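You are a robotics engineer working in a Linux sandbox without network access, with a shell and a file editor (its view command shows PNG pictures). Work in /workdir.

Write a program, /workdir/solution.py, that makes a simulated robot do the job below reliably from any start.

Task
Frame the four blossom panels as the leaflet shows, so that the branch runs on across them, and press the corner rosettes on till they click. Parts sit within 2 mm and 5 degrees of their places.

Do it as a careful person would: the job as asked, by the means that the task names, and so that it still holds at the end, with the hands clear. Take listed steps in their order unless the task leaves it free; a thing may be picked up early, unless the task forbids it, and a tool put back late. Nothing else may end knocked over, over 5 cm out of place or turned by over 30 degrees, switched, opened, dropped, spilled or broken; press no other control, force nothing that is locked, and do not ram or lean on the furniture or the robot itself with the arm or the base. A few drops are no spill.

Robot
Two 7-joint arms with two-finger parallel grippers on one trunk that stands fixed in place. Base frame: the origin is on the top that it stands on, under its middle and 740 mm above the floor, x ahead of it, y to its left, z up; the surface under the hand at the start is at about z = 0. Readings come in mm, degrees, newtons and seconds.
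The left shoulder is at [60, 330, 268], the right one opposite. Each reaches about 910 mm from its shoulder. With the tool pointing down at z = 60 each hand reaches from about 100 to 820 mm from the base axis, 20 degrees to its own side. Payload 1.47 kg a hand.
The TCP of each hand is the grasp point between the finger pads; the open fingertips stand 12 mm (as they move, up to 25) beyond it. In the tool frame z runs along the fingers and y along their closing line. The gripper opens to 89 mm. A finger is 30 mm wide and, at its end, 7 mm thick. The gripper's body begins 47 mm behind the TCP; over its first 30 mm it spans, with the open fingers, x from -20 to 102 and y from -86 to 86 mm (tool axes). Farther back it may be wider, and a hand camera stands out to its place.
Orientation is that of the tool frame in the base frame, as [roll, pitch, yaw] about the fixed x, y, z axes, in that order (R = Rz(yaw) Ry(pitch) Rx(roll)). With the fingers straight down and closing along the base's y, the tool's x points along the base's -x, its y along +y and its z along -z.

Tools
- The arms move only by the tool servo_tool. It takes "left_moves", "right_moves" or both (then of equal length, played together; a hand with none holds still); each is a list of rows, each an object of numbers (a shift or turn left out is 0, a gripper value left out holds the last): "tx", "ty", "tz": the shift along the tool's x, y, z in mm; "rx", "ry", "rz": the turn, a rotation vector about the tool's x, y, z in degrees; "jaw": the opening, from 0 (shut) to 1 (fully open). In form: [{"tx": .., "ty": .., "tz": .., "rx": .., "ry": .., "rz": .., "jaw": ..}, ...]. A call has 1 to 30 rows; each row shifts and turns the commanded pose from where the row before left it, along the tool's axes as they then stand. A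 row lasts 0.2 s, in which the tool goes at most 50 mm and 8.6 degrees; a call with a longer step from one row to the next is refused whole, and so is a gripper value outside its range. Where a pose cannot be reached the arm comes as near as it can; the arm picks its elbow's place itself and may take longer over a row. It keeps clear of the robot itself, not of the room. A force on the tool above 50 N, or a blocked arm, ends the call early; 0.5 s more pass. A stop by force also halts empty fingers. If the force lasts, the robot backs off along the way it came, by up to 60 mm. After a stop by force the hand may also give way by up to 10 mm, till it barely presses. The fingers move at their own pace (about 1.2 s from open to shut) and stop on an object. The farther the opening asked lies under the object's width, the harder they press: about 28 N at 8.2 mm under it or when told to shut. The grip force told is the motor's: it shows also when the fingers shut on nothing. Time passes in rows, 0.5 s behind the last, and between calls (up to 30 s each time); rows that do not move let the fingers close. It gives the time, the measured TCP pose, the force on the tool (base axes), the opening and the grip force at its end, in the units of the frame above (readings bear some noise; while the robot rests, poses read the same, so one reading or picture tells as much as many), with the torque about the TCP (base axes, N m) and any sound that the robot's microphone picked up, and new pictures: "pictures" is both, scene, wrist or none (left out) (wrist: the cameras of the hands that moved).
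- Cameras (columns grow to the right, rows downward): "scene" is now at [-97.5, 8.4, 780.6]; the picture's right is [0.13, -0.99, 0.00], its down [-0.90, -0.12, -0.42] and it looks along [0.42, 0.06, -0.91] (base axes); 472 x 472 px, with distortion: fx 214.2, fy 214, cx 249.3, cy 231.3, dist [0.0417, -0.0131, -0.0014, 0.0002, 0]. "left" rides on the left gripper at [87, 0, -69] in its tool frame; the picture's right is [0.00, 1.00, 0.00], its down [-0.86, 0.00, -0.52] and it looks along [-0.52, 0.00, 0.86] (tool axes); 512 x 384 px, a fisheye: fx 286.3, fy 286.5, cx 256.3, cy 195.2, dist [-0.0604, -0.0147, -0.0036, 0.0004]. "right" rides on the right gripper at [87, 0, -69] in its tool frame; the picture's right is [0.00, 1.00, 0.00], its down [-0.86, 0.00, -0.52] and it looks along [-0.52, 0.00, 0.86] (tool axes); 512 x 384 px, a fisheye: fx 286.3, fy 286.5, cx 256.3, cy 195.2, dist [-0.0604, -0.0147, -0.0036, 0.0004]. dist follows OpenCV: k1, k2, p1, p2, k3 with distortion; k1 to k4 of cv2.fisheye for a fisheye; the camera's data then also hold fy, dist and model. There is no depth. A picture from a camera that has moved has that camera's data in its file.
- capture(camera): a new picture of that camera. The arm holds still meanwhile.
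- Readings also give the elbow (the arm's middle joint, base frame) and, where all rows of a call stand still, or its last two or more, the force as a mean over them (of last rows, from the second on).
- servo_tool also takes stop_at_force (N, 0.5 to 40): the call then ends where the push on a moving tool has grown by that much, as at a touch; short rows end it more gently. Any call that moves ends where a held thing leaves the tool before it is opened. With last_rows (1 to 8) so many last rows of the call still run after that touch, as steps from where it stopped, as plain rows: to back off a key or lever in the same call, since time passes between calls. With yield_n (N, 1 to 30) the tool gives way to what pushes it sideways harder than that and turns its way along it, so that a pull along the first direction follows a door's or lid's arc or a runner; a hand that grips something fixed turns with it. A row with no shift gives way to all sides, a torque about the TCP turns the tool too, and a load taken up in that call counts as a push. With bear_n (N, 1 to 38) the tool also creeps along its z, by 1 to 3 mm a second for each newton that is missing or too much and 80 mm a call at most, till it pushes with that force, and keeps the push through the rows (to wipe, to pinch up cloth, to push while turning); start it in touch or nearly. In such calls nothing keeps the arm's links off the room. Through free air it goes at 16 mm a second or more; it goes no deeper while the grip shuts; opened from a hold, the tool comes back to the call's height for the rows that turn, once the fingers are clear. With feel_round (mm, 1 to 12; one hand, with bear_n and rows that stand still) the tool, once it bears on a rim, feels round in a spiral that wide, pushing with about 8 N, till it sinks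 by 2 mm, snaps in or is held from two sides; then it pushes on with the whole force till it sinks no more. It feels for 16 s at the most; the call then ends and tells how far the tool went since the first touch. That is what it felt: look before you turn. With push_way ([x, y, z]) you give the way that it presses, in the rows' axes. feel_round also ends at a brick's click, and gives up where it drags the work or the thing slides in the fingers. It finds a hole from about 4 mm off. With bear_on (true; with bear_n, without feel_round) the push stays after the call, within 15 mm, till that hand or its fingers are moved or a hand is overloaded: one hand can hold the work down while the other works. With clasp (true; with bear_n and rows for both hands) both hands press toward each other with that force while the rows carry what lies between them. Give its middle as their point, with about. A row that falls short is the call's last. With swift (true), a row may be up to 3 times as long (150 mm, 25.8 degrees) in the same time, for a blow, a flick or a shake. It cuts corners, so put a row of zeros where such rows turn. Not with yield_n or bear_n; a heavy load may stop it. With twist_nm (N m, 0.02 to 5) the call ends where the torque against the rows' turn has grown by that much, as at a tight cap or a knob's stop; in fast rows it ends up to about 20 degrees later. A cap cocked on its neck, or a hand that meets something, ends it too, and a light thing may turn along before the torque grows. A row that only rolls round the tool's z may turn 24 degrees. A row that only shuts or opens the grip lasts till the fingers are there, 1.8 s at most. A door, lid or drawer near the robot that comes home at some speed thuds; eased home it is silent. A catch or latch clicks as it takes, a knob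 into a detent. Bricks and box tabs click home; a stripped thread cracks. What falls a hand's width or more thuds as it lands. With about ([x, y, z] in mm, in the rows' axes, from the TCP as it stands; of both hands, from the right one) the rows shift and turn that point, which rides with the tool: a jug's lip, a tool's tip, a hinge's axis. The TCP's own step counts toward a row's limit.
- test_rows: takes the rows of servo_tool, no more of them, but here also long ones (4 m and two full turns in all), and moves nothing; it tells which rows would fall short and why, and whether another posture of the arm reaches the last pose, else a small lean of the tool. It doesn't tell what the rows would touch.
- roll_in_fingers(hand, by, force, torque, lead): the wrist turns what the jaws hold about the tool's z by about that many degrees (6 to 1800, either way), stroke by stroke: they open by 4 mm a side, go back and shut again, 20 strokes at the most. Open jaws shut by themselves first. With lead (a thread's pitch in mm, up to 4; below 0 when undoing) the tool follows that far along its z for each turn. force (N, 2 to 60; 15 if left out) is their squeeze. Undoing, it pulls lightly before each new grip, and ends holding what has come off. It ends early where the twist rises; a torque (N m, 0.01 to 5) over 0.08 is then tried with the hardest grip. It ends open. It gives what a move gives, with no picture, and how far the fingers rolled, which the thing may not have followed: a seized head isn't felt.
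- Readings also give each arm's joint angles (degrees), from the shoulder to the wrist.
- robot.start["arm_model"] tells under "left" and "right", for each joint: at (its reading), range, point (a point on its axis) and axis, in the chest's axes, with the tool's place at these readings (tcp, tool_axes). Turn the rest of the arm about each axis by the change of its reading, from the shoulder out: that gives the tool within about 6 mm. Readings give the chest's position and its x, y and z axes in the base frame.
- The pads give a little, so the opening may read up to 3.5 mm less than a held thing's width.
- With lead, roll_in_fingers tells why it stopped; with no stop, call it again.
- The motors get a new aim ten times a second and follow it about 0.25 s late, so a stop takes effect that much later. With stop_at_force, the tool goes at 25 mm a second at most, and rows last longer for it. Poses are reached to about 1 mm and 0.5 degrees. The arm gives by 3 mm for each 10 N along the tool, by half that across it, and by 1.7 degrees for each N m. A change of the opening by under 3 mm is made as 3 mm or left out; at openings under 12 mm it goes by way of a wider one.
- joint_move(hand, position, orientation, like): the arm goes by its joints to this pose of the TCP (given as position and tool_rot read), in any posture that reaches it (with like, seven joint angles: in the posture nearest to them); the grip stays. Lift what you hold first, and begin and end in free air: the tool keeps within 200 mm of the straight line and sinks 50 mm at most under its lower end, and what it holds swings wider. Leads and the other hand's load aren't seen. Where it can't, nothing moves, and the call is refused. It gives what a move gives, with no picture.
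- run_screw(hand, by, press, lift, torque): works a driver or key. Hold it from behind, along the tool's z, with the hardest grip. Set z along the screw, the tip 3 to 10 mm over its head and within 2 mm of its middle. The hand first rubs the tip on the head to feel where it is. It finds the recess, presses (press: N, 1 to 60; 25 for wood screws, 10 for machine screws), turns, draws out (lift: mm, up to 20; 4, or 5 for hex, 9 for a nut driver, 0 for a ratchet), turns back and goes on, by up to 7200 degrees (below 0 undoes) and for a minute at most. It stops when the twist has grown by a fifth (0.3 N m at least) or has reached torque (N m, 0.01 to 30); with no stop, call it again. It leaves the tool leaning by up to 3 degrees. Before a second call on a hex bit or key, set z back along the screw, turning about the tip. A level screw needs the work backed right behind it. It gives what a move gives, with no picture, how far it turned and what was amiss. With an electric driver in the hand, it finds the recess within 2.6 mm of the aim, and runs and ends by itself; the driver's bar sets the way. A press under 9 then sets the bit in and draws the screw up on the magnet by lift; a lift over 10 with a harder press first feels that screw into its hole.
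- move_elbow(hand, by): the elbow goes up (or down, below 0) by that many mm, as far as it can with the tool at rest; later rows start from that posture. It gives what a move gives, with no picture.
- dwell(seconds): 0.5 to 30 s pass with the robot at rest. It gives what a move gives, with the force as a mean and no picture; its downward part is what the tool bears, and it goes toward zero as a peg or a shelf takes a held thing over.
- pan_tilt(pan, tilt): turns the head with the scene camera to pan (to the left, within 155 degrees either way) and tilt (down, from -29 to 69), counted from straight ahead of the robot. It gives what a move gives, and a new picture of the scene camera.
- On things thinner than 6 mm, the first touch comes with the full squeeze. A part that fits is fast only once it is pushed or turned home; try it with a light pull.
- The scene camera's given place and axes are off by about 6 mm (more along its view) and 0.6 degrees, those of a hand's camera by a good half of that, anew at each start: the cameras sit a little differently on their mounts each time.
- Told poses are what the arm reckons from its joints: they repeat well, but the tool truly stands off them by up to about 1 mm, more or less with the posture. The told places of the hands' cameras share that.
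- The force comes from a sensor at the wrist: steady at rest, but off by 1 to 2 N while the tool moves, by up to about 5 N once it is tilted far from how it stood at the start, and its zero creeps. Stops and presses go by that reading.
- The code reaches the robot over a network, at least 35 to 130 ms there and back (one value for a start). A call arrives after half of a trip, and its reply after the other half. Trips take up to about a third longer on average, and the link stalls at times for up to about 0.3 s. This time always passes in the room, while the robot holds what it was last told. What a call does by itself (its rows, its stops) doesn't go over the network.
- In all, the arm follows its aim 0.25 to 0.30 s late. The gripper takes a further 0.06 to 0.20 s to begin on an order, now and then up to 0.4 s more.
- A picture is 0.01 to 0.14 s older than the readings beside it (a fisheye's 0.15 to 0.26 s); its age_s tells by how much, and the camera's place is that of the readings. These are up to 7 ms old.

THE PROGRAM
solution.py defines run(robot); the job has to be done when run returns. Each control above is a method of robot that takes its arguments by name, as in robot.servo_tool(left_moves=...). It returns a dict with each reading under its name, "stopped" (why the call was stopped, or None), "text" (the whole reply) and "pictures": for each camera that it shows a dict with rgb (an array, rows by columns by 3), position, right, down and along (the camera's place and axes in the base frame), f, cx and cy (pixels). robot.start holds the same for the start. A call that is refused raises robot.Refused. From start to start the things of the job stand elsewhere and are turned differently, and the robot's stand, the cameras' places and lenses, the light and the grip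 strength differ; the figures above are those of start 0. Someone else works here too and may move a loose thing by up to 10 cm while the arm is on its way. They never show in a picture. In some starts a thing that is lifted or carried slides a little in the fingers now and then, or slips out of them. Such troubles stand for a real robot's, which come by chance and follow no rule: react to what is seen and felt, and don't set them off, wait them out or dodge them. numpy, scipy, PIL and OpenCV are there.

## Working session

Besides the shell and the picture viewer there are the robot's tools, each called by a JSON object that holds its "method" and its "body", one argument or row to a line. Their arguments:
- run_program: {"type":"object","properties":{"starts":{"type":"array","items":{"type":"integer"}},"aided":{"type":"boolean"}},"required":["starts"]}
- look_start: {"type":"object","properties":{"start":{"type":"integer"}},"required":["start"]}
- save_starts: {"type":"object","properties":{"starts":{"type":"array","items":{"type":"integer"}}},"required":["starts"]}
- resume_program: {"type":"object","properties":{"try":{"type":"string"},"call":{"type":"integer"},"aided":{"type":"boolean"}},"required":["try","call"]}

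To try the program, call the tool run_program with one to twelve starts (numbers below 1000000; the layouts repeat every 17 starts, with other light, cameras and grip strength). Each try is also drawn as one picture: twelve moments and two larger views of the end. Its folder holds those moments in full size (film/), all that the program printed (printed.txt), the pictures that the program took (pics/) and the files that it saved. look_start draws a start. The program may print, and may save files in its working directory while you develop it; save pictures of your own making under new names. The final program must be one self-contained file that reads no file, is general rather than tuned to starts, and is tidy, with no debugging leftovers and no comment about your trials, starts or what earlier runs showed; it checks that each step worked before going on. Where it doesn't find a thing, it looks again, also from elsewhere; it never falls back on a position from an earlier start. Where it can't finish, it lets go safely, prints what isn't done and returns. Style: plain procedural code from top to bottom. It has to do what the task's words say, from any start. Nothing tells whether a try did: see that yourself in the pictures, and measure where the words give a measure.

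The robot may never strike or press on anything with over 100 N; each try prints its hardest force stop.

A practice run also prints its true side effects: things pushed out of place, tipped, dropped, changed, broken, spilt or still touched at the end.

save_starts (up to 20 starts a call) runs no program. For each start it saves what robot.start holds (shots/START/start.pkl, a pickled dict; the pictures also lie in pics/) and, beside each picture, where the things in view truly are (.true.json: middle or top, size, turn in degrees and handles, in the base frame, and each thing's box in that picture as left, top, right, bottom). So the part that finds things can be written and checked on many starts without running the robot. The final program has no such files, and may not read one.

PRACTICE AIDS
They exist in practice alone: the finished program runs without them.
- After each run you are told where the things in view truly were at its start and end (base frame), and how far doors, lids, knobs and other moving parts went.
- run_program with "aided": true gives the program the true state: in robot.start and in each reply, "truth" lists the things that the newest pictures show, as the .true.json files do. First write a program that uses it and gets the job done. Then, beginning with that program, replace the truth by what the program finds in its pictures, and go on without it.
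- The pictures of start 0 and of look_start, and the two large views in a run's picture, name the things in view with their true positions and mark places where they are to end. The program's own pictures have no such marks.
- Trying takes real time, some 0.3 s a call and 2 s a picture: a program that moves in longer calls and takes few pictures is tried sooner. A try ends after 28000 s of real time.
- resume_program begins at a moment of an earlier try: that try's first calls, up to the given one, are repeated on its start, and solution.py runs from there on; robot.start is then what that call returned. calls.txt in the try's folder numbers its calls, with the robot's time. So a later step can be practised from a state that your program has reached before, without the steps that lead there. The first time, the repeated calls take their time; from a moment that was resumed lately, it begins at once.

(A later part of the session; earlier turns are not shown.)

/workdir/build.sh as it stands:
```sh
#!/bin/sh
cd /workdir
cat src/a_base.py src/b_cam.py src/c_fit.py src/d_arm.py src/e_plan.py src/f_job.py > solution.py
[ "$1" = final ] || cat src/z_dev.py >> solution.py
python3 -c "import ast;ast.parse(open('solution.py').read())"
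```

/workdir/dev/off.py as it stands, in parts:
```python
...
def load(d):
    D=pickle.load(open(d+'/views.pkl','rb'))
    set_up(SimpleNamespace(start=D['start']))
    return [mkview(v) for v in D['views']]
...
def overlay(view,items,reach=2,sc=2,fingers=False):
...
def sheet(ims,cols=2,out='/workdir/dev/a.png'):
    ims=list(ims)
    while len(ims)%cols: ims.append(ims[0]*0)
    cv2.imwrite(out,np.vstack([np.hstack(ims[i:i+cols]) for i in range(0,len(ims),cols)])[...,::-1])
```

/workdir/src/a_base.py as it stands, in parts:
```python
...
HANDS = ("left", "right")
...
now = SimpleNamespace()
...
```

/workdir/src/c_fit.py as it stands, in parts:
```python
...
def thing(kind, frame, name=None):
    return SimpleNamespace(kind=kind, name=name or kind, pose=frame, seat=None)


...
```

```bash
cd /workdir && cat src/f_job.py src/z_dev.py
```

```text
# ---------------------------------------------------------------- handling the parts

# How far a held part may have slid, in the tool's axes at the fingertips.
IN_FINGERS = np.array([6, 0.6, 3, 0.4, 5, 0.4])
# How far a part may be from its seat once it is let go.
NEAR_SEAT = np.array([1.5, 1.5, 4, 2, 2, 1])
# How high above its seat a part first meets the pocket's rim or the pegs' tips.
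ENTRY = {"panel": 3, "long": 28, "short": 18, "rosette": 8}
# Tries beside the measured place: along the tool's x and across it.
SEARCH = [(0, 0), (0, 0), (1, 0), (-1, 0), (0, 0.9), (0, -0.9), (0, 0), (2.2, 0), (-2.2, 0), (0, 0)]


def underside(part, frame):
    """The corners of a part's underside, if it were at this pose."""
    length, width = SIZE[part.kind]
    return carried(frame, [(x * length / 2, y * width / 2, 0) for x in (-1, 1) for y in (-1, 1)])


def lowest_fingertip(tool, gap):
    return carried(tool, [(x, 0, finger_length(gap)) for x in (-15, 15)])[:, 2].min()


def holds(hand):
    load = now.arms[hand].load
    return load is not None and abs(finger_gap(hand) - SIZE[load.kind][1]) < 4


def see_held(hand, reach):
    """Measures how the part sits in the fingers. Returns the view."""
    arm, view = now.arms[hand], look(hand)
    part = arm.load
    if not holds(hand):
        raise Trouble(f"the {part.kind} has slipped out of the fingers")
    tips = view.tool @ pose(z=finger_length(view.gap) - 4)
    spread = IN_FINGERS * ([0.5, 1, 0.4, 1, 0.3, 1] if part.kind == "rosette" else 1)
    for search in (reach, 30):
        part.pose = view.tool @ arm.grip
        if fit(part, [view], spread, search, tips) > 0.5:
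            arm.grip = inv(view.tool) @ part.pose
            return view
    part.pose = view.tool @ arm.grip
    raise Trouble(f"the {part.kind} does not sit in the fingers as it should")


def see_board(view, reach):
    before = now.board.pose
    if fit(now.board, [view], BOARD_NEARBY, reach) < 0.4:
        now.board.pose = before
        raise Trouble("the board is not where it was")


def take(part, plan):
    """Picks a part up. Returns False, with nothing touched, if it lies otherwise than planned for."""
    hand, arm = plan.hand, now.arms[plan.hand]
    planned, name = part.pose, part.name
    set_gap(hand, plan.gap)
    if not travel(hand, raised(part.pose, HOVER) @ plan.grasp):
        raise Trouble(f"no way to the {part.kind}")
    view = look(hand)
    if fit_loose(part, [view], 10) < 0.5 or part.kind == "panel" and name_panel(part, [view]) < 0.3:
        raise Trouble(f"the {part.kind} is not where it was")
    change = step_between(planned, part.pose)
    if part.name != name or norm(change[:2]) > 5 or abs(change[5]) > 6:
        return False
    move(hand, raised(part.pose, HOVER - 15) @ plan.grasp)
    lower(hand, HOVER - 15, 6)
    if tool_pose(hand)[2, 3] > (part.pose @ plan.grasp)[2, 3] + 2.5:
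        raise Trouble(f"the fingers met something above the {part.kind}")
    set_gap(hand, 0)
    slid = step_between(part.pose @ plan.grasp, tool_pose(hand))
    arm.load, arm.grip = part, inv(plan.grasp @ from_step(slid * [1, 0, 1, 0, 1, 0]))
    if not holds(hand):
        raise Trouble(f"the fingers missed the {part.kind}")
    rise_to(hand, arm.aim[2, 3] + HOVER)
    see_held(hand, 10)
    return True


def let_go(hand, extra):
    """Opens the fingers by a little and draws them straight up."""
    arm = now.arms[hand]
    arm.load.pose = tool_pose(hand) @ arm.grip
    set_gap(hand, SIZE[arm.load.kind][1] + extra)
    arm.load = None
    rise_to(hand, arm.aim[2, 3] + HOVER + 10)


def set_down(hand, spot):
    """Lays the held part on the table."""
    arm, part = now.arms[hand], now.arms[hand].load
    if not travel(hand, hover_over(spot) @ inv(arm.grip)):
        raise Trouble(f"no way to lay the {part.kind} down")
    move(hand, raised(spot, 25) @ inv(arm.grip), 15)
    lower(hand, 29, 4)
    let_go(hand, 12)
    part.pose = pose(*part.pose[:2, 3], yaw=yaw_of(part.pose))


def line_up(hand, goal):
    """Brings the held part to a pose as exactly as the joints allow."""
    arm = now.arms[hand]
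    tool = goal @ inv(arm.grip)
    move(hand, tool, 10)
    for _ in range(4):
        miss = underside(arm.load, tool_pose(hand) @ arm.grip) - underside(arm.load, goal)
        if abs(miss[:, :2]).max() < 0.55:
            break
        move(hand, arm.aim @ from_step(0.6 * step_between(tool_pose(hand), tool)))


def off_seat(part, seat):
    """How far a part's corners are from their places: the most sideways, and the most upward."""
    miss = underside(part, inv(now.board.pose @ seat) @ part.pose) - underside(part, np.eye(4))
    return abs(miss[:, :2]).max(), miss[:, 2].max()


def slide_onto_pegs(hand, seat):
    """Lowers a moulding till the fingers are just above the panels.

    On the way it is drawn outward against the pegs, so that the corner laps do not catch."""
    arm = now.arms[hand]
    if lower(hand, ENTRY[arm.load.kind] + 3 - 12.5, 8):
        return
    outward = now.board.pose[:3, :2] @ unit(seat[:2, 3])
    move(hand, pose(*1.3 * outward) @ arm.aim)
    lower(hand, lowest_fingertip(tool_pose(hand), finger_gap(hand)) - 28, 8)


def insert(hand, seat):
    """Brings the held part over its seat and lets it in, trying again where it catches."""
    arm, part = now.arms[hand], now.arms[hand].load
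    if not travel(hand, hover_over(now.board.pose @ seat) @ inv(arm.grip)):
        raise Trouble(f"no way to the {part.kind}'s seat")
    see_board(see_held(hand, 10), 12)
    above = raised(seat, ENTRY[part.kind] + 3)
    move(hand, now.board.pose @ raised(above, 2) @ inv(arm.grip), 12)
    for along, across in SEARCH:
        see_board(see_held(hand, 6), 6)
        aside = unit(arm.aim[:3, :2].T * [1, 1, 0]).T @ (along, across)
        line_up(hand, pose(*aside) @ now.board.pose @ above)
        if part.kind in ("long", "short"):
            slide_onto_pegs(hand, seat)
        else:
            lower(hand, ENTRY[part.kind] + 3 + (2.5 if part.kind == "panel" else -1), 7)
        see_board(see_held(hand, 6), 6)
        sideways, upward = off_seat(part, seat)
        if sideways < 2.5 and upward < {"panel": 1.5, "long": 14, "short": 8, "rosette": 5.5}[part.kind]:
            let_go(hand, 7)
            return
        rise_to(hand, (now.board.pose @ raised(above, 2) @ inv(arm.grip))[2, 3])
    raise Trouble(f"the {part.kind} will not go in")


def press(point, force):
    """Presses on a point of the board with shut fingers. Returns the height reached and what was heard."""
    tips = now.board.pose @ pose(*point)
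    options = [(hand, pose(*tips[:3, 3], yaw=yaw) @ FINGERS_DOWN @ pose(z=-finger_length(0)))
               for hand in HANDS for yaw in [yaw_of(now.arms[hand].aim), *range(0, 360, 30)]]
    options.sort(key=lambda o: strain(*o) + norm(step_between(now.arms[o[0]].aim, o[1])) / 150)
    for hand, tool in options:
        if np.isfinite(strain(hand, tool)) and clearance(hand, [tool], hand_balls(0)) > 4:
            park(OTHER[hand])
            set_gap(hand, 0)
            if travel(hand, raised(tool, 25)) and in_reach(hand, [[tool]]):
                break
    else:
        raise Trouble("no way to press there")
    move(hand, raised(tool, 12))
    lower(hand, 26, force)
    height, heard = tool_pose(hand)[2, 3] + point[2] - tool[2, 3], now.read.get("heard") or ""
    rise_to(hand, tool[2, 3] + 40)
    return height, heard


def check_seat(hand, part, seat):
    """Looks whether a part that has been let go lies in its seat."""
    view = look(hand)
    part.pose = now.board.pose @ seat
    see_board(view, 8)
    part.pose = now.board.pose @ seat
    quality = fit(part, [view], NEAR_SEAT, 8)
    sideways, upward = off_seat(part, seat)
    return quality > 0.4 and sideways < 2 and upward < 2.5


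def fit_part(part, plan, seat):
    """Puts the held part into its seat and makes sure of it."""
    insert(plan.hand, seat)
    if part.kind == "rosette":
        height, heard = press((*seat[:2, 3], ROSETTE_TOP), 33)
        if "snap" not in str(heard):
            raise Trouble("the rosette did not click")
    elif not check_seat(plan.hand, part, seat):
        raise Trouble(f"the {part.kind} does not lie in its seat")
    part.seat, part.pose = seat, now.board.pose @ seat


def advance(kind):
    """Brings one part of this kind to its seat or, if no hand can do that, to a handier spot."""
    for hand in HANDS:
        if not now.arms[hand].parked:
            raise_elbow(hand)
    loose = [part for part in now.parts if part.kind == kind and part.seat is None and free_seats(part)]
    loose.sort(key=lambda part: min(norm(part.pose[:2, 3] - arm.aim[:2, 3]) for arm in now.arms.values()))
    for part in loose:
        seats = free_seats(part)
        plan = plan_transfer(part, now.board.pose @ np.array(seats), 0, False)
        if plan:
            if take(part, plan):
                fit_part(part, plan, seats[plan.index])
            return
    for part in loose:
        plan = plan_relay(part)
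        if plan:
            if take(part, plan):
                set_down(plan.hand, plan.target)
            return
    raise Trouble(f"no {kind} found that a hand can take")


def free_hands():
    """Lays down what is held, on a free spot if there is a way to one, and lifts the hands clear."""
    for hand, arm in now.arms.items():
        if holds(hand):
            rise_to(hand, (hover_over(arm.aim @ arm.grip) @ inv(arm.grip))[2, 3])
            spots = free_spots(arm.load)
            tools = spots @ inv(arm.grip)
            order = np.argsort(strain(hand, tools) + norm(tools[:, :3] - arm.aim[:3], axis=(1, 2)) / 200)
            for spot in spots[order[:40]]:
                if travel(hand, hover_over(spot) @ inv(arm.grip)):
                    set_down(hand, spot)
                    break
            else:
                lower(hand, HOVER + 5, 4)
                let_go(hand, 8)
        arm.load = None
        rise_to(hand, 100)


# ---------------------------------------------------------------- the job

def survey(shift):
    """Pictures of the whole table from above, taken all round each arm's foot."""
    views = []
    for hand in sorted(HANDS, key=lambda hand: now.arms[hand].parked):
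        park(OTHER[hand])
        set_gap(hand, 89)
        out = OUTWARD[hand]
        for bearing in (-70, -35, 0, 35, 70):
            for radius in (400 + 3 * shift, 270):
                if travel(hand, from_polar(hand, [radius, out * (bearing + shift), SURVEY_HEIGHT, -out * 90, -28, 0])):
                    views.append(look(hand))
                    break
    return views


def board_views():
    """Close pictures of the board with each camera, the wrist turned three ways."""
    views = []
    for hand in HANDS[::-1]:
        park(OTHER[hand])
        radius, bearing = to_polar(hand, now.board.pose)[:2]
        for turn in (-110, 0, 110):
            for nearer, height in ((0, 130), (60, 200), (120, 260)):
                tool = from_polar(hand, [np.clip(radius - nearer, 290, 620), bearing, height, turn, 0, 0])
                if travel(hand, tool):
                    views.append(look(hand))
                    break
    return views


def set_up(robot):
    now.robot, now.read = robot, robot.start
    now.leaflet, now.board, now.parts = None, None, []
    now.arms = {hand: set_up_arm(hand) for hand in HANDS}
    now.table, now.table_size = find_table(robot.start["pictures"]["scene"])
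    now.tall = room_solids()


def run(robot):
    set_up(robot)
    for hand in HANDS:
        rise_to(hand, SURVEY_HEIGHT)
    views = survey(0)
    find_board(views)
    calibrate(views + board_views())
    find_parts(views)
    troubles = 0
    for kind, count in COUNT.items():
        while len(seated(kind)) < count:
            try:
                advance(kind)
            except Trouble as trouble:
                print("Trouble:", trouble)
                troubles += 1
                if troubles > 3:
                    return
                free_hands()
                views = survey((0, 12, -12)[troubles % 3])
                find_board(views)
                find_parts(views)
    for hand in HANDS:
        park(hand)


# ======================= development logging (not part of the final program)
import pickle, time, traceback, copy
_V, _LOG = [], []
def _say(*a):
    _LOG.append('%5.0f v%d ' % (now.read['clock'], len(_V) - 1) + ' '.join(str(x) for x in a))
def _r(x, n=1): return np.round(np.asarray(x, float), n).tolist()
def _wrap(name, after):
    f = globals()[name]
    def g(*a, **k):
        out = f(*a, **k); after(out, *a, **k); return out
    globals()[name] = g
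def _state():
    return dict(board=now.board and now.board.pose.copy(), parts=[copy.copy(p) for p in now.parts], tall=now.tall, mounts={h: a.mount for h, a in now.arms.items()},
                grips={h: (a.grip, a.load and [p is a.load for p in now.parts].index(True)) for h, a in now.arms.items()})
_wrap('look', lambda v, h: _V.append(dict(hand=h, lens=v.lens, tool=v.tool, gap=v.gap, state=_state(), clock=now.read['clock'])))
_fit = fit
def fit(item, views, spread, reach=8, axes=None):
    p = item.pose; q = _fit(item, views, spread, reach, axes)
    if len(views) == 1: _say('   fit', item.name, 'q%.2f' % q, _r(step_between(p, item.pose)))
    return q
_wrap('calibrate', lambda o, v: _say('mounts', len(v), [_r(step_between(CAMERA_MOUNT, now.arms[h].mount), 2) for h in HANDS]))
_wrap('find_parts', lambda o, v: _say('parts', [(p.name, *_r(p.pose[:3, 3], 0), round(yaw_of(p.pose))) for p in now.parts if p.seat is None]))
_wrap('plan_transfer', lambda p, part, t, c, awk: _say('PLAN', part.name, _r(part.pose[:2, 3], 0), 'relay' if awk else 'direct', p and (p.hand, 'gap', p.gap, 'pick', _r(to_polar(p.hand, part.pose @ p.grasp)[:5], 0), 'put', _r(to_polar(p.hand, p.target @ p.grasp)[:5], 0))))
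_wrap('off_seat', lambda o, part, seat: _say('  off_seat', part.name, _r(o), _r(step_between(now.board.pose @ seat, part.pose))))
_wrap('line_up', lambda o, h, goal: _say('  line_up', _r(step_between(goal, tool_pose(h) @ now.arms[h].grip), 2)))
_wrap('lower', lambda o, h, by, force: _say('  lower', _r(by), o, now.read[h + '_position'], 'F', now.read[h + '_ft_force'], now.read.get('heard', '')))
_wrap('press', lambda o, *a: _say('  press', o))
_wrap('fit_part', lambda o, part, *a: _say('DONE', part.name))
_wrap('name_panel', lambda o, p, v: len(v) == 1 and _say('   name', p.name, _r(o, 2)))
_wrap('servo', lambda o, h, rows, **k: (now.read['stopped'] and 'as was asked' not in now.read['stopped'] or now.read.get('heard')) and _say('  !!', h, now.read['stopped'], now.read.get('heard')))
_wrap('travel', lambda o, h, g: o or _say('  no travel', h, _r(to_polar(h, g), 0)))
_T = Trouble.__init__
def _ti(self, *a): _T(self, *a); _say('TROUBLE', *a)
Trouble.__init__ = _ti
_run = run
def run(robot):
    t = time.process_time()
    try: _run(robot)
    except Exception: _say(traceback.format_exc()); print(traceback.format_exc()[-700:])
    _say('END cpu %.0f' % (time.process_time() - t), {k: len(seated(k)) for k in COUNT}); print(_LOG[-1])
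    open('log.txt', 'w').write('\n'.join(_LOG) + '\n')
    pickle.dump(dict(start=robot.start, views=_V), open('views.pkl', 'wb'))
```

```bash
cd /workdir && cat dev/off.py dev/t.py dev/truth.py; ls runs; python3 dev/truth.py | head -60
```

```text
import sys,pickle,time,glob; sys.path.insert(0,'/workdir'); sys.path.insert(0,'/workdir/dev')
import solution as S
from solution import *
from truth import truth, short
np.set_printoptions(suppress=True,linewidth=200,precision=2)
def mkview(v):
    lens=v['lens']; tint=tint_of(lens['rgb']); h=v['hand']
    if now.arms[h].table_tint is None: now.arms[h].table_tint=table_tint(tint)
    return SimpleNamespace(**v,tint=tint,logs=np.log(lens['rgb'].astype(np.float32)+20))
def load(d):
    D=pickle.load(open(d+'/views.pkl','rb'))
    set_up(SimpleNamespace(start=D['start']))
    return [mkview(v) for v in D['views']]
def true_pose(t):
    n=short(t['name']); yaw=t['yaw']; c=np.array(t['centre'],float)
    if n in BLOSSOMS:
        yaw+=90; d={'blue':2.5,'red':-.5}.get(n,0); c[:2]+=d*np.array([np.cos(np.radians(yaw)),np.sin(np.radians(yaw))])
    return n,c,yaw+22.5*(n=='rosette')
def errs(s,things):
    out=[]
    for p in things:
        c=[true_pose(t) for t in truth(s)]; c=[t for t in c if t[0]==p.name]
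        n,c,yaw=min(c,key=lambda t:norm(t[1][:2]-p.pose[:2,3]))
        per={'rosette':45,'panel':360}.get(p.kind,180)
        out.append('%s %.1f/%.0f q%.2f'%(n[:4],norm(c[:2]-p.pose[:2,3]),(yaw_of(p.pose)-yaw+per/2)%per-per/2,getattr(p,'quality',0))+(' m%.2f,%.2f'%tuple(sorted(p.matches.values())[:-3:-1]) if hasattr(p,'matches') else ''))
    return ' | '.join(out)
def overlay(view,items,reach=2,sc=2,fingers=False):
    im=cv2.resize(np.clip(view.lens['rgb']*1.3,0,255).astype(np.uint8),None,fx=sc,fy=sc,interpolation=cv2.INTER_CUBIC)
    if fingers:
        x,y=np.meshgrid(np.arange(-1.5,1.5,.01),np.arange(-1,1,.01)); C=camera_of(view); r=np.dstack([x,y,0*x+1]).reshape(-1,3)@C[:3,:3].T
        hit=ray_lengths(finger_solids(view),C[:3,3],r).min(1)<1e9
        for u in project(view.lens,C,C[:3,3]+r[hit])[0]: cv2.circle(im,tuple(((u+.5)*sc-.5).round().astype(int)),0,(0,160,255),-1)
    for it in items:
        m=edge_marks(view,it,reach); u0=m.pixels-m.shift[:,None]*m.normal
        for u,f,s in zip(u0,m.found,m.shift):
            cv2.circle(im,tuple((((u+.5)*sc-.5)*8).round().astype(int)),10,(0,255,255) if f and abs(s)<1.3 else (255,0,255),-1,cv2.LINE_AA,3)
    return im[::-1,::-1]
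def sheet(ims,cols=2,out='/workdir/dev/a.png'):
    ims=list(ims)
    while len(ims)%cols: ims.append(ims[0]*0)
    cv2.imwrite(out,np.vstack([np.hstack(ims[i:i+cols]) for i in range(0,len(ims),cols)])[...,::-1])
from off import *
class R:
    Refused=Exception
    def test_rows(s,**k): return dict(text='ok')
for d in sorted(glob.glob('runs/01[12]_*')):
    V=load(d); s=int(d.split('start')[1]); now.parts=[]
    find_board(V); calibrate(V); find_parts(V)
    print(s,errs(s,[now.board]+now.parts).replace(' q0.00',''))
    now.robot=R(); now.read=dict(now.read)
    for h in HANDS:
        for b,r in ((70,270),(40,260),(15,260),(0,260)):
            g=from_polar(h,[r,OUTWARD[h]*b,330,0,0,0])
            if clearance(h,[g],hand_balls(89))>20: break
        q=np.array([-b,-41,0,135,0,86,0.]); q=joints_along(h,q,line(arm_at(h,q)[0],g))[-1]
        now.read[h+'_joint angles']=q; now.read[h+'_position']=g[:3,3]; now.read[h+'_tool_rot']=Rotation.from_matrix(g[:3,:3]).as_euler('xyz',degrees=True)
        now.arms[h].aim=g; now.arms[h].parked=True
    for kind in COUNT:
        todo=[p for p in now.parts if p.kind==kind]
        for p in todo:
            for n in range(3):
                t=time.time(); seats=free_seats(p)
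                plan=plan_transfer(p,now.board.pose@np.array(seats),0,False); how='direct'
                if not plan: plan=plan_relay(p); how='relay'
                if not plan: print('    NO PLAN',p.name,p.pose[:2,3]); break
                a,b=to_polar(plan.hand,p.pose@plan.grasp),to_polar(plan.hand,plan.target@plan.grasp)
                if how=='relay' or abs(a[4])>5 or time.time()-t>2: print('    ',p.name,p.pose[:2,3].round(),how,plan.hand,plan.gap,a[:5].round(),b[:5].round(),round(time.time()-t,1))
                p.pose=plan.target
                if how=='direct': p.seat=seats[plan.index]; break
import json,glob,re
def truth(s):
    out={}
    for f in ('scene','left','right'):
        t=json.load(open(f'/workdir/shots/{s%17}/pics/000_{f}.true.json'))
        for th in t['things']:
            out[(th['name'],tuple(th['centre']))]=th
    return list(out.values())
def short(n):
    return {'frame back board':'board','long gilt moulding':'long','short gilt moulding':'short','corner rosette':'rosette'}.get(n,n.split()[0])
if __name__=='__main__':
    for s in range(17):
        print(s,' '.join('%s(%d,%d,%d)'%(short(t['name'])[:5],t['centre'][0],t['centre'][1],t['yaw']) for t in truth(s)))
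002_start1
003_start0
004_start0
005_start0
006_start0
007_start1
008_start0
009_start0
010_start0
011_start1
011_start10
011_start4
012_start11
012_start14
012_start6
012_start7
0 board(266,78,-93) white(507,-244,-65) pink(294,-148,-101) red(458,55,-4) blue(487,-407,150) long(302,278,-3) short(351,408,180) long(274,360,-3) short(339,559,98) roset(270,-314,31) roset(63,-172,-54) roset(159,-206,-160) roset(331,-226,110) leafl(665,125,-89)
1 board(330,150,-90) white(441,-141,83) pink(237,-82,-61) red(435,-52,84) blue(254,-214,-94) long(302,346,7) short(373,597,-12) long(247,443,-13) short(308,531,2) roset(572,-201,155) roset(124,34,-116) roset(219,-339,140) roset(358,-278,89) leafl(618,207,-91)
2 board(341,110,26) white(394,-420,-143) pink(253,-101,-87) red(559,-193,75) blue(349,-191,-100) long(338,309,2) short(380,416,0) long(409,369,-1) short(409,509,-179) roset(224,-221,158) roset(360,-281,-87) roset(139,-256,124) roset(526,-298,87) leafl(659,88,-92)
3 board(331,-13,-14) white(477,-487,-111) pink(250,-224,-62) red(425,-218,87) blue(526,-329,129) long(341,179,-3) short(385,464,-17) long(297,254,8) short(394,349,8) roset(282,-312,-149) roset(408,-291,89) roset(600,-229,-73) roset(349,-346,-58) leafl(663,58,-90)
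4 board(284,-49,-1) white(650,-335,-147) pink(169,-242,-176) red(286,-576,-104) blue(92,-539,147) long(401,115,1) short(404,258,4) long(379,164,-2) short(348,380,-3) roset(348,-206,-88) roset(337,-466,-90) roset(135,-412,130) roset(351,-291,53) leafl(667,-20,-92)
5 board(365,200,-175) white(615,-208,96) pink(285,-39,-160) red(534,-98,94) blue(487,-381,95) long(406,528,-6) short(366,425,-2) long(356,360,-2) short(397,469,0) roset(203,-300,91) roset(340,-227,11) roset(207,-119,35) roset(229,-186,45) leafl(666,169,-90)
6 board(396,244,-2) white(401,-122,-32) pink(562,-208,-169) red(364,62,-128) blue(149,-43,-92) long(255,402,0) short(388,517,0) long(267,455,-4) short(304,576,-175) roset(179,115,110) roset(281,-276,16) roset(218,-280,-7) roset(187,-200,3) leafl(669,219,-91)
7 board(236,-114,153) white(668,-325,80) pink(253,-321,-80) red(458,-376,76) blue(190,-489,166) long(389,90,-8) short(357,235,-2) long(388,160,4) short(274,385,-134) roset(446,-286,33) roset(294,-480,82) roset(271,-403,-9) roset(263,-543,-142) leafl(659,16,-90)
8 board(338,-43,-88) white(513,-287,85) pink(109,-14,158) red(499,-426,-105) blue(301,-265,102) long(286,207,-1) short(352,317,1) long(310,260,179) short(325,455,136) roset(392,-383,-94) roset(189,-214,127) roset(485,-172,25) roset(233,-416,162) leafl(621,118,-90)
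9 board(336,272,91) white(551,-98,-61) pink(266,-17,64) red(509,30,85) blue(372,-170,-32) long(309,457,2) short(306,582,1) long(312,515,1) short(274,703,-134) roset(89,-96,-76) roset(239,-124,40) roset(267,-181,-14) roset(141,-190,-42) leafl(612,323,-92)
10 board(449,140,-140) white(203,-307,-62) pink(256,-100,-42) red(438,-137,-144) blue(240,326,162) long(556,303,-49) short(726,483,153) long(598,355,-42) short(647,436,-54) roset(195,193,139) roset(193,-53,-13) roset(139,72,21) roset(432,-234,90) leafl(705,54,-131)
11 board(330,-33,-93) white(472,-386,-98) pink(100,-189,105) red(381,-273,-83) blue(195,-329,-66) long(340,150,0) short(343,260,0) long(341,205,5) short(139,351,87) roset(393,-490,53) roset(306,-396,119) roset(625,-423,-172) roset(530,-289,-41) leafl(610,-34,-88)
12 board(266,99,32) white(597,-146,119) pink(333,-168,-139) red(541,-361,13) blue(284,-416,108) long(391,296,3) short(357,429,-3) long(395,365,5) short(394,571,-108) roset(532,-32,167) roset(174,-169,6) roset(365,-322,-50) roset(287,-289,-18) leafl(661,148,-90)
13 board(367,66,79) white(348,-322,-151) pink(150,36,-156) red(414,-192,96) blue(184,-204,-73) long(280,470,-168) short(330,316,0) long(319,269,3) short(265,389,-176) roset(244,-365,-44) roset(528,-373,68) roset(153,-76,-15) roset(332,-497,125) leafl(607,7,-90)
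14 board(357,242,116) white(211,-124,-158) pink(245,39,-139) red(377,-127,31) blue(76,140,-23) long(578,284,-50) short(761,499,-73) long(558,400,142) short(700,376,-57) roset(302,-291,56) roset(45,-125,105) roset(76,-53,-77) roset(137,-2,173) leafl(650,-13,-135)
15 board(341,-5,95) white(531,-380,-176) pink(391,-473,73) red(502,-66,9) blue(353,-299,-63) long(351,207,3) short(397,327,0) long(400,274,0) short(366,390,178) roset(232,-442,106) roset(129,-18,51) roset(529,-233,-69) roset(478,-194,-89) leafl(667,84,-91)
16 board(276,19,-12) white(482,-297,94) pink(210,-188,-89) red(616,-153,79) blue(248,-408,-166) long(397,197,174) short(423,337,3) long(399,262,2) short(379,442,-148) roset(405,-507,-136) roset(370,-277,0) roset(380,-422,-114) roset(555,-413,9) leafl(664,113,-91)
```

View /workdir/start0/pics/000_scene.png

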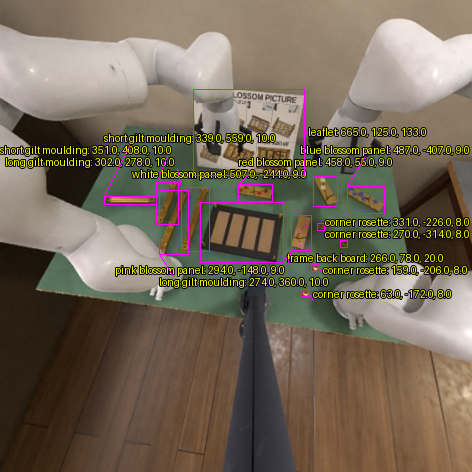

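```bash
cd /workdir && ./build.sh
```

```text
(no output)
```

{"method": "run_program", "body": {
  "starts": [3],
  "aided": true
}}

```text
start 3: the program ran to its end; ended at 431 s after 303 calls; force stops 0; side effects: fr white is still touched; picture: runs/013_start3/film.png
truly, at the start (base frame, mm): frame back board middle [331.0, -13.0, 20.0], turned -14.0 degrees; white blossom panel middle [477.0, -487.0, 9.0], turned -111.0 degrees; pink blossom panel middle [250.0, -224.0, 9.0], turned -62.0 degrees; red blossom panel middle [425.0, -218.0, 9.0], turned 87.0 degrees; blue blossom panel middle [526.0, -329.0, 9.0], turned 129.0 degrees; long gilt moulding middle [341.0, 179.0, 10.0], turned -3.0 degrees; short gilt moulding middle [385.0, 464.0, 10.0], turned -17.0 degrees; long gilt moulding middle [297.0, 254.0, 10.0], turned 8.0 degrees; short gilt moulding middle [394.0, 349.0, 10.0], turned 8.0 degrees; corner rosette middle [282.0, -312.0, 8.0], turned -149.0 degrees; corner rosette middle [408.0, -291.0, 8.0], turned 89.0 degrees; corner rosette middle [600.0, -229.0, 8.0], turned -73.0 degrees; corner rosette middle [349.0, -346.0, 8.0], turned -58.0 degrees; leaflet middle [663.0, 58.0, 133.0], turned -90.0 degrees
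truly, at the end (base frame, mm): frame back board middle [331.0, -13.0, 20.0], turned -14.0 degrees; white blossom panel middle [240.0, 9.0, 24.0], turned -14.0 degrees; pink blossom panel middle [365.0, -216.0, 9.0], turned -60.0 degrees; red blossom panel middle [155.0, -145.0, 9.0], turned 90.0 degrees; blue blossom panel middle [526.0, -329.0, 9.0], turned 129.0 degrees; long gilt moulding middle [341.0, 179.0, 10.0], turned -3.0 degrees; short gilt moulding middle [385.0, 464.0, 10.0], turned -17.0 degrees; long gilt moulding middle [297.0, 254.0, 10.0], turned 8.0 degrees; short gilt moulding middle [394.0, 349.0, 10.0], turned 8.0 degrees; corner rosette middle [282.0, -312.0, 8.0], turned -149.0 degrees; corner rosette middle [408.0, -291.0, 8.0], turned 89.0 degrees; corner rosette middle [600.0, -229.0, 8.0], turned -73.0 degrees; corner rosette middle [349.0, -346.0, 8.0], turned -58.0 degrees; leaflet middle [663.0, 58.0, 133.0], turned -90.0 degrees
Trouble: the panel does not sit in the fingers as it should
Trouble: the panel does not sit in the fingers as it should
Trouble: the panel does not sit in the fingers as it should
Trouble: the panel will not go in
  431 v66 END cpu 26 {'panel': 0, 'long': 0, 'short': 0, 'rosette': 0}
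```

```bash
cd /workdir; cut -c1-220 runs/013_start3/log.txt | head -90
```

```text
  100 v15 mounts 16 [[2.89, -3.49, 5.29, -0.11, 0.42, -0.32], [4.11, 3.28, 2.58, 0.08, 0.06, -0.37]]
  100 v15 parts [('long', 297.0, 254.0, 1.0, 8), ('long', 342.0, 178.0, 1.0, -3), ('white', 475.0, -488.0, 1.0, -21), ('red', 425.0, -219.0, 1.0, 177), ('pink', 249.0, -224.0, 1.0, 27), ('blue', 524.0, -331.0, 0.0, -141)
  106 v15 PLAN red [425.0, -219.0] direct ('left', 'gap', 61, 'pick', [659.0, -56.0, 31.0, 53.0, 0.0], 'put', [462.0, -49.0, 39.0, -54.0, 0.0])
  112 v16    fit red q0.62 [0.9, -0.5, 0.2, 0.0, 0.0, 0.2]
  112 v16    name red 0.73
  119 v16   lower 40.0 False [424.5, -218.5, 30.8] F [0.0, 0.4, -0.3] 
  124 v17    fit red q0.78 [-1.2, -0.2, -1.1, 0.0, -0.7, -0.1]
  129 v18    fit red q0.33 [0.1, 0.1, 4.4, -0.0, -4.4, -0.0]
  129 v18    fit red q0.41 [0.1, 0.1, 4.4, -0.0, -4.3, -0.0]
  129 v18 TROUBLE the panel does not sit in the fingers as it should
  140 v18   lower 29.0 True [154.2, -145.8, 30.9] F [0.3, -0.2, 0.5] 
  145 v18   no travel left [436.0, -58.0, 330.0, -90.0, -28.0, -0.0]
  145 v18   no travel left [270.0, -58.0, 330.0, -90.0, -28.0, -0.0]
  145 v18   no travel left [436.0, -23.0, 330.0, -90.0, -28.0, -0.0]
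  145 v18   no travel left [270.0, -23.0, 330.0, -90.0, -28.0, -0.0]
  145 v18   no travel left [436.0, 12.0, 330.0, -90.0, -28.0, -0.0]
  145 v18   no travel left [270.0, 12.0, 330.0, -90.0, -28.0, -0.0]
  145 v18   no travel left [436.0, 47.0, 330.0, -90.0, -28.0, -0.0]
  145 v18   no travel left [270.0, 47.0, 330.0, -90.0, -28.0, -0.0]
  145 v18   no travel left [436.0, 82.0, 330.0, -90.0, -28.0, -0.0]
  145 v18   no travel left [270.0, 82.0, 330.0, -90.0, -28.0, -0.0]
  145 v18   no travel left [270.0, 70.0, 330.0, 0.0, 0.0, -0.0]
  145 v18   no travel left [260.0, 40.0, 330.0, 0.0, 0.0, -0.0]
  145 v18   no travel left [260.0, 15.0, 330.0, 0.0, 0.0, -0.0]
  145 v18   no travel left [260.0, 0.0, 330.0, 0.0, 0.0, -0.0]
  145 v18   no travel left [260.0, -20.0, 330.0, 0.0, 0.0, -0.0]
  167 v23    fit long q0.93 [0.2, 2.9, -0.4, 0.0, 0.0, 0.1]
  167 v23    fit panel q0.34 [-1.4, -5.8, -0.0, 0.0, 0.0, -1.0]
  167 v23    name white 0.08
  167 v23    fit short q0.99 [-1.4, -2.1, -0.3, 0.0, 0.1, 2.3]
  167 v23 parts [('long', 297.0, 255.0, -0.0, 8), ('long', 342.0, 180.0, 0.0, -3), ('white', 477.0, -486.0, 1.0, -22), ('red', 155.0, -146.0, 1.0, -179), ('blue', 524.0, -332.0, 0.0, -141), ('white', 352.0, 467.0, -0.0, 
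  177 v23 PLAN red [155.0, -146.0] direct ('left', 'gap', 61, 'pick', [485.0, -79.0, 30.0, 80.0, -0.0], 'put', [462.0, -49.0, 38.0, -54.0, 0.0])
  182 v24    fit red q0.62 [0.4, -1.3, 1.5, -0.0, 0.0, -0.4]
  182 v24    name red 0.78
  189 v24   lower 40.0 False [154.5, -144.6, 31.2] F [0.0, 0.2, -0.3] 
  193 v25    fit red q0.84 [-0.5, -0.1, -2.0, -0.0, 0.3, -0.0]
  199 v26    fit red q0.36 [0.2, 0.0, 3.5, -0.0, -4.0, -0.0]
  199 v26    fit red q0.39 [2.3, 0.1, 2.8, -0.0, -3.2, 0.0]
  199 v26 TROUBLE the panel does not sit in the fingers as it should
  211 v26   lower 29.0 True [154.9, -145.6, 31.2] F [-0.1, 0.2, 0.6] 
  216 v26   no travel left [364.0, -82.0, 330.0, -90.0, -28.0, -0.0]
  216 v26   no travel left [270.0, -82.0, 330.0, -90.0, -28.0, -0.0]
  216 v26   no travel left [364.0, -47.0, 330.0, -90.0, -28.0, -0.0]
  216 v26   no travel left [270.0, -47.0, 330.0, -90.0, -28.0, -0.0]
  216 v26   no travel left [364.0, -12.0, 330.0, -90.0, -28.0, -0.0]
  216 v26   no travel left [270.0, -12.0, 330.0, -90.0, -28.0, -0.0]
  216 v26   no travel left [364.0, 23.0, 330.0, -90.0, -28.0, -0.0]
  216 v26   no travel left [270.0, 23.0, 330.0, -90.0, -28.0, -0.0]
  216 v26   no travel left [364.0, 58.0, 330.0, -90.0, -28.0, -0.0]
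  216 v26   no travel left [270.0, 58.0, 330.0, -90.0, -28.0, -0.0]
  216 v26   no travel left [270.0, 70.0, 330.0, 0.0, 0.0, -0.0]
  216 v26   no travel left [260.0, 40.0, 330.0, 0.0, 0.0, -0.0]
  216 v26   no travel left [260.0, 15.0, 330.0, 0.0, 0.0, -0.0]
  216 v26   no travel left [260.0, 0.0, 330.0, 0.0, 0.0, -0.0]
  216 v26   no travel left [260.0, -20.0, 330.0, 0.0, 0.0, -0.0]
  218 v26   no travel right [364.0, 82.0, 330.0, 90.0, -28.0, -0.0]
  218 v26   no travel right [270.0, 82.0, 330.0, 90.0, -28.0, -0.0]
  234 v30    fit long q0.97 [1.6, 2.8, -0.5, 0.0, 0.0, -0.8]
  234 v30    fit long q0.98 [0.3, 2.8, -0.5, -0.0, 0.0, 0.1]
  234 v30    fit panel q0.41 [4.9, 12.8, 0.1, -0.0, 0.0, -4.2]
  234 v30    name white 0.11
  234 v30    fit short q0.97 [-2.3, -7.2, -0.2, 0.0, 0.0, 1.3]
  234 v30 parts [('long', 342.0, 180.0, -1.0, -3), ('long', 297.0, 255.0, -0.0, 8), ('white', 478.0, -485.0, -0.0, -21), ('white', 359.0, 485.0, 0.0, 154), ('pink', 249.0, -223.0, 1.0, 28), ('blue', 524.0, -331.0, 1.0, -
  244 v30 PLAN pink [249.0, -223.0] direct ('left', 'gap', 61, 'pick', [583.0, -70.0, 31.0, -82.0, -0.0], 'put', [407.0, -53.0, 39.0, -51.0, 0.0])
  252 v31    fit pink q0.87 [0.8, -0.9, 0.5, 0.0, 0.0, -0.5]
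  252 v31    name pink 0.79
  259 v31   lower 40.0 False [259.2, -219.2, 30.2] F [-0.1, 0.0, 0.2] 
  264 v32    fit pink q0.84 [0.4, 0.1, -0.7, 0.0, -0.6, 0.3]
  269 v33    fit pink q0.50 [0.0, 0.1, 2.9, -0.0, -4.1, 0.2]
  269 v33    fit pink q0.50 [0.0, 0.1, 2.9, -0.0, -4.1, 0.2]
  269 v33 TROUBLE the panel does not sit in the fingers as it should
  280 v33   lower 29.0 True [374.1, -210.1, 30.4] F [0.0, 0.5, 0.2] 
  329 v43 parts [('long', 297.0, 255.0, 0.0, 8), ('long', 342.0, 179.0, 1.0, -3), ('white', 476.0, -487.0, 1.0, -21), ('red', 155.0, -145.0, 1.0, -179), ('pink', 365.0, -215.0, 1.0, 29), ('blue', 524.0, -330.0, 0.0, -141
  335 v43 PLAN white [476.0, -487.0] direct ('right', 'gap', 61, 'pick', [444.0, -21.0, 31.0, -0.0, -0.0], 'put', [384.0, 62.0, 39.0, 14.0, -0.0])
  342 v44    fit white q0.85 [0.2, 1.0, -0.3, 0.0, -0.1, 0.3]
  342 v44    name white 0.62
  350 v44   lower 40.0 False [476.1, -487.0, 29.8] F [-0.1, 0.7, -0.3] 
  354 v45    fit white q0.93 [0.1, -0.3, -0.7, 0.1, 0.2, -0.0]
  360 v46    fit white q0.62 [-1.1, -0.3, 2.6, 0.1, 0.2, 0.1]
  360 v46    fit board q0.78 [0.2, -0.0, 0.5, -0.1, -0.0, -0.0]
  362 v47    fit white q0.94 [1.8, -0.1, 0.1, -0.0, -0.3, 0.1]
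  362 v47    fit board q0.64 [-0.2, 0.0, 0.0, 0.1, -0.0, 0.0]
  365 v47   line_up [-0.26, 0.29, -0.27, 0.04, -0.18, -0.03]
  367 v47   lower 8.5 True [240.1, 9.6, 38.5] F [-0.1, 0.4, 0.2] 
  368 v48    fit white q0.84 [-0.3, -0.0, -0.3, -0.1, -0.0, -0.0]
  368 v48    fit board q0.71 [0.1, 0.0, 0.1, 0.1, 0.0, -0.1]
  368 v48   off_seat white [0.4, 2.4] [0.4, 0.2, 2.3, 0.1, -0.0, 0.0]
  370 v49    fit white q0.94 [0.2, -0.0, 0.3, -0.0, 0.1, 0.1]
  370 v49    fit board q0.66 [0.2, 0.0, -0.0, 0.0, 0.0, 0.1]
  372 v49   line_up [-0.11, -0.43, -0.09, -0.02, 0.02, -0.08]
```

```bash
cd /workdir && cat >> dev/off.py <<'EOF'
def restore(v):
    import copy
    s=v.state; now.tall=s['tall']; now.parts=[copy.copy(p) for p in s['parts']]
    now.board=thing('board',s['board']) if s['board'] is not None else None
    for h in HANDS:
        a=now.arms[h]; a.mount=s['mounts'][h]; g,i=s['grips'][h]; a.grip=g; a.load=None if i is None else now.parts[i]
        if a.load is not None and h==v.hand: a.load.pose=v.tool@g
EOF
cat > dev/v.py <<'EOF'
# usage: v.py run v1 v2 ... : overlays of the state *after* each view was processed (taken from next view) or before (-b)
from off import *
d=glob.glob('runs/%s*'%sys.argv[1])[0]; V=load(d); ims=[]
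raw='-r' in sys.argv
for a in sys.argv[2:]:
    if a[0]=='-': continue
    v=V[int(a)]; restore(v)
    im=overlay(v,[] if raw or now.board is None else [now.board]+now.parts,sc=1.5 if len(sys.argv)>4 else 2).copy(); cv2.putText(im,a,(5,20),0,.7,(255,255,0),2); ims.append(im)
sheet(ims,cols=min(2,len(ims)))
EOF
python3 dev/v.py 013 17 18 46 48
```

```text
(no output)
```

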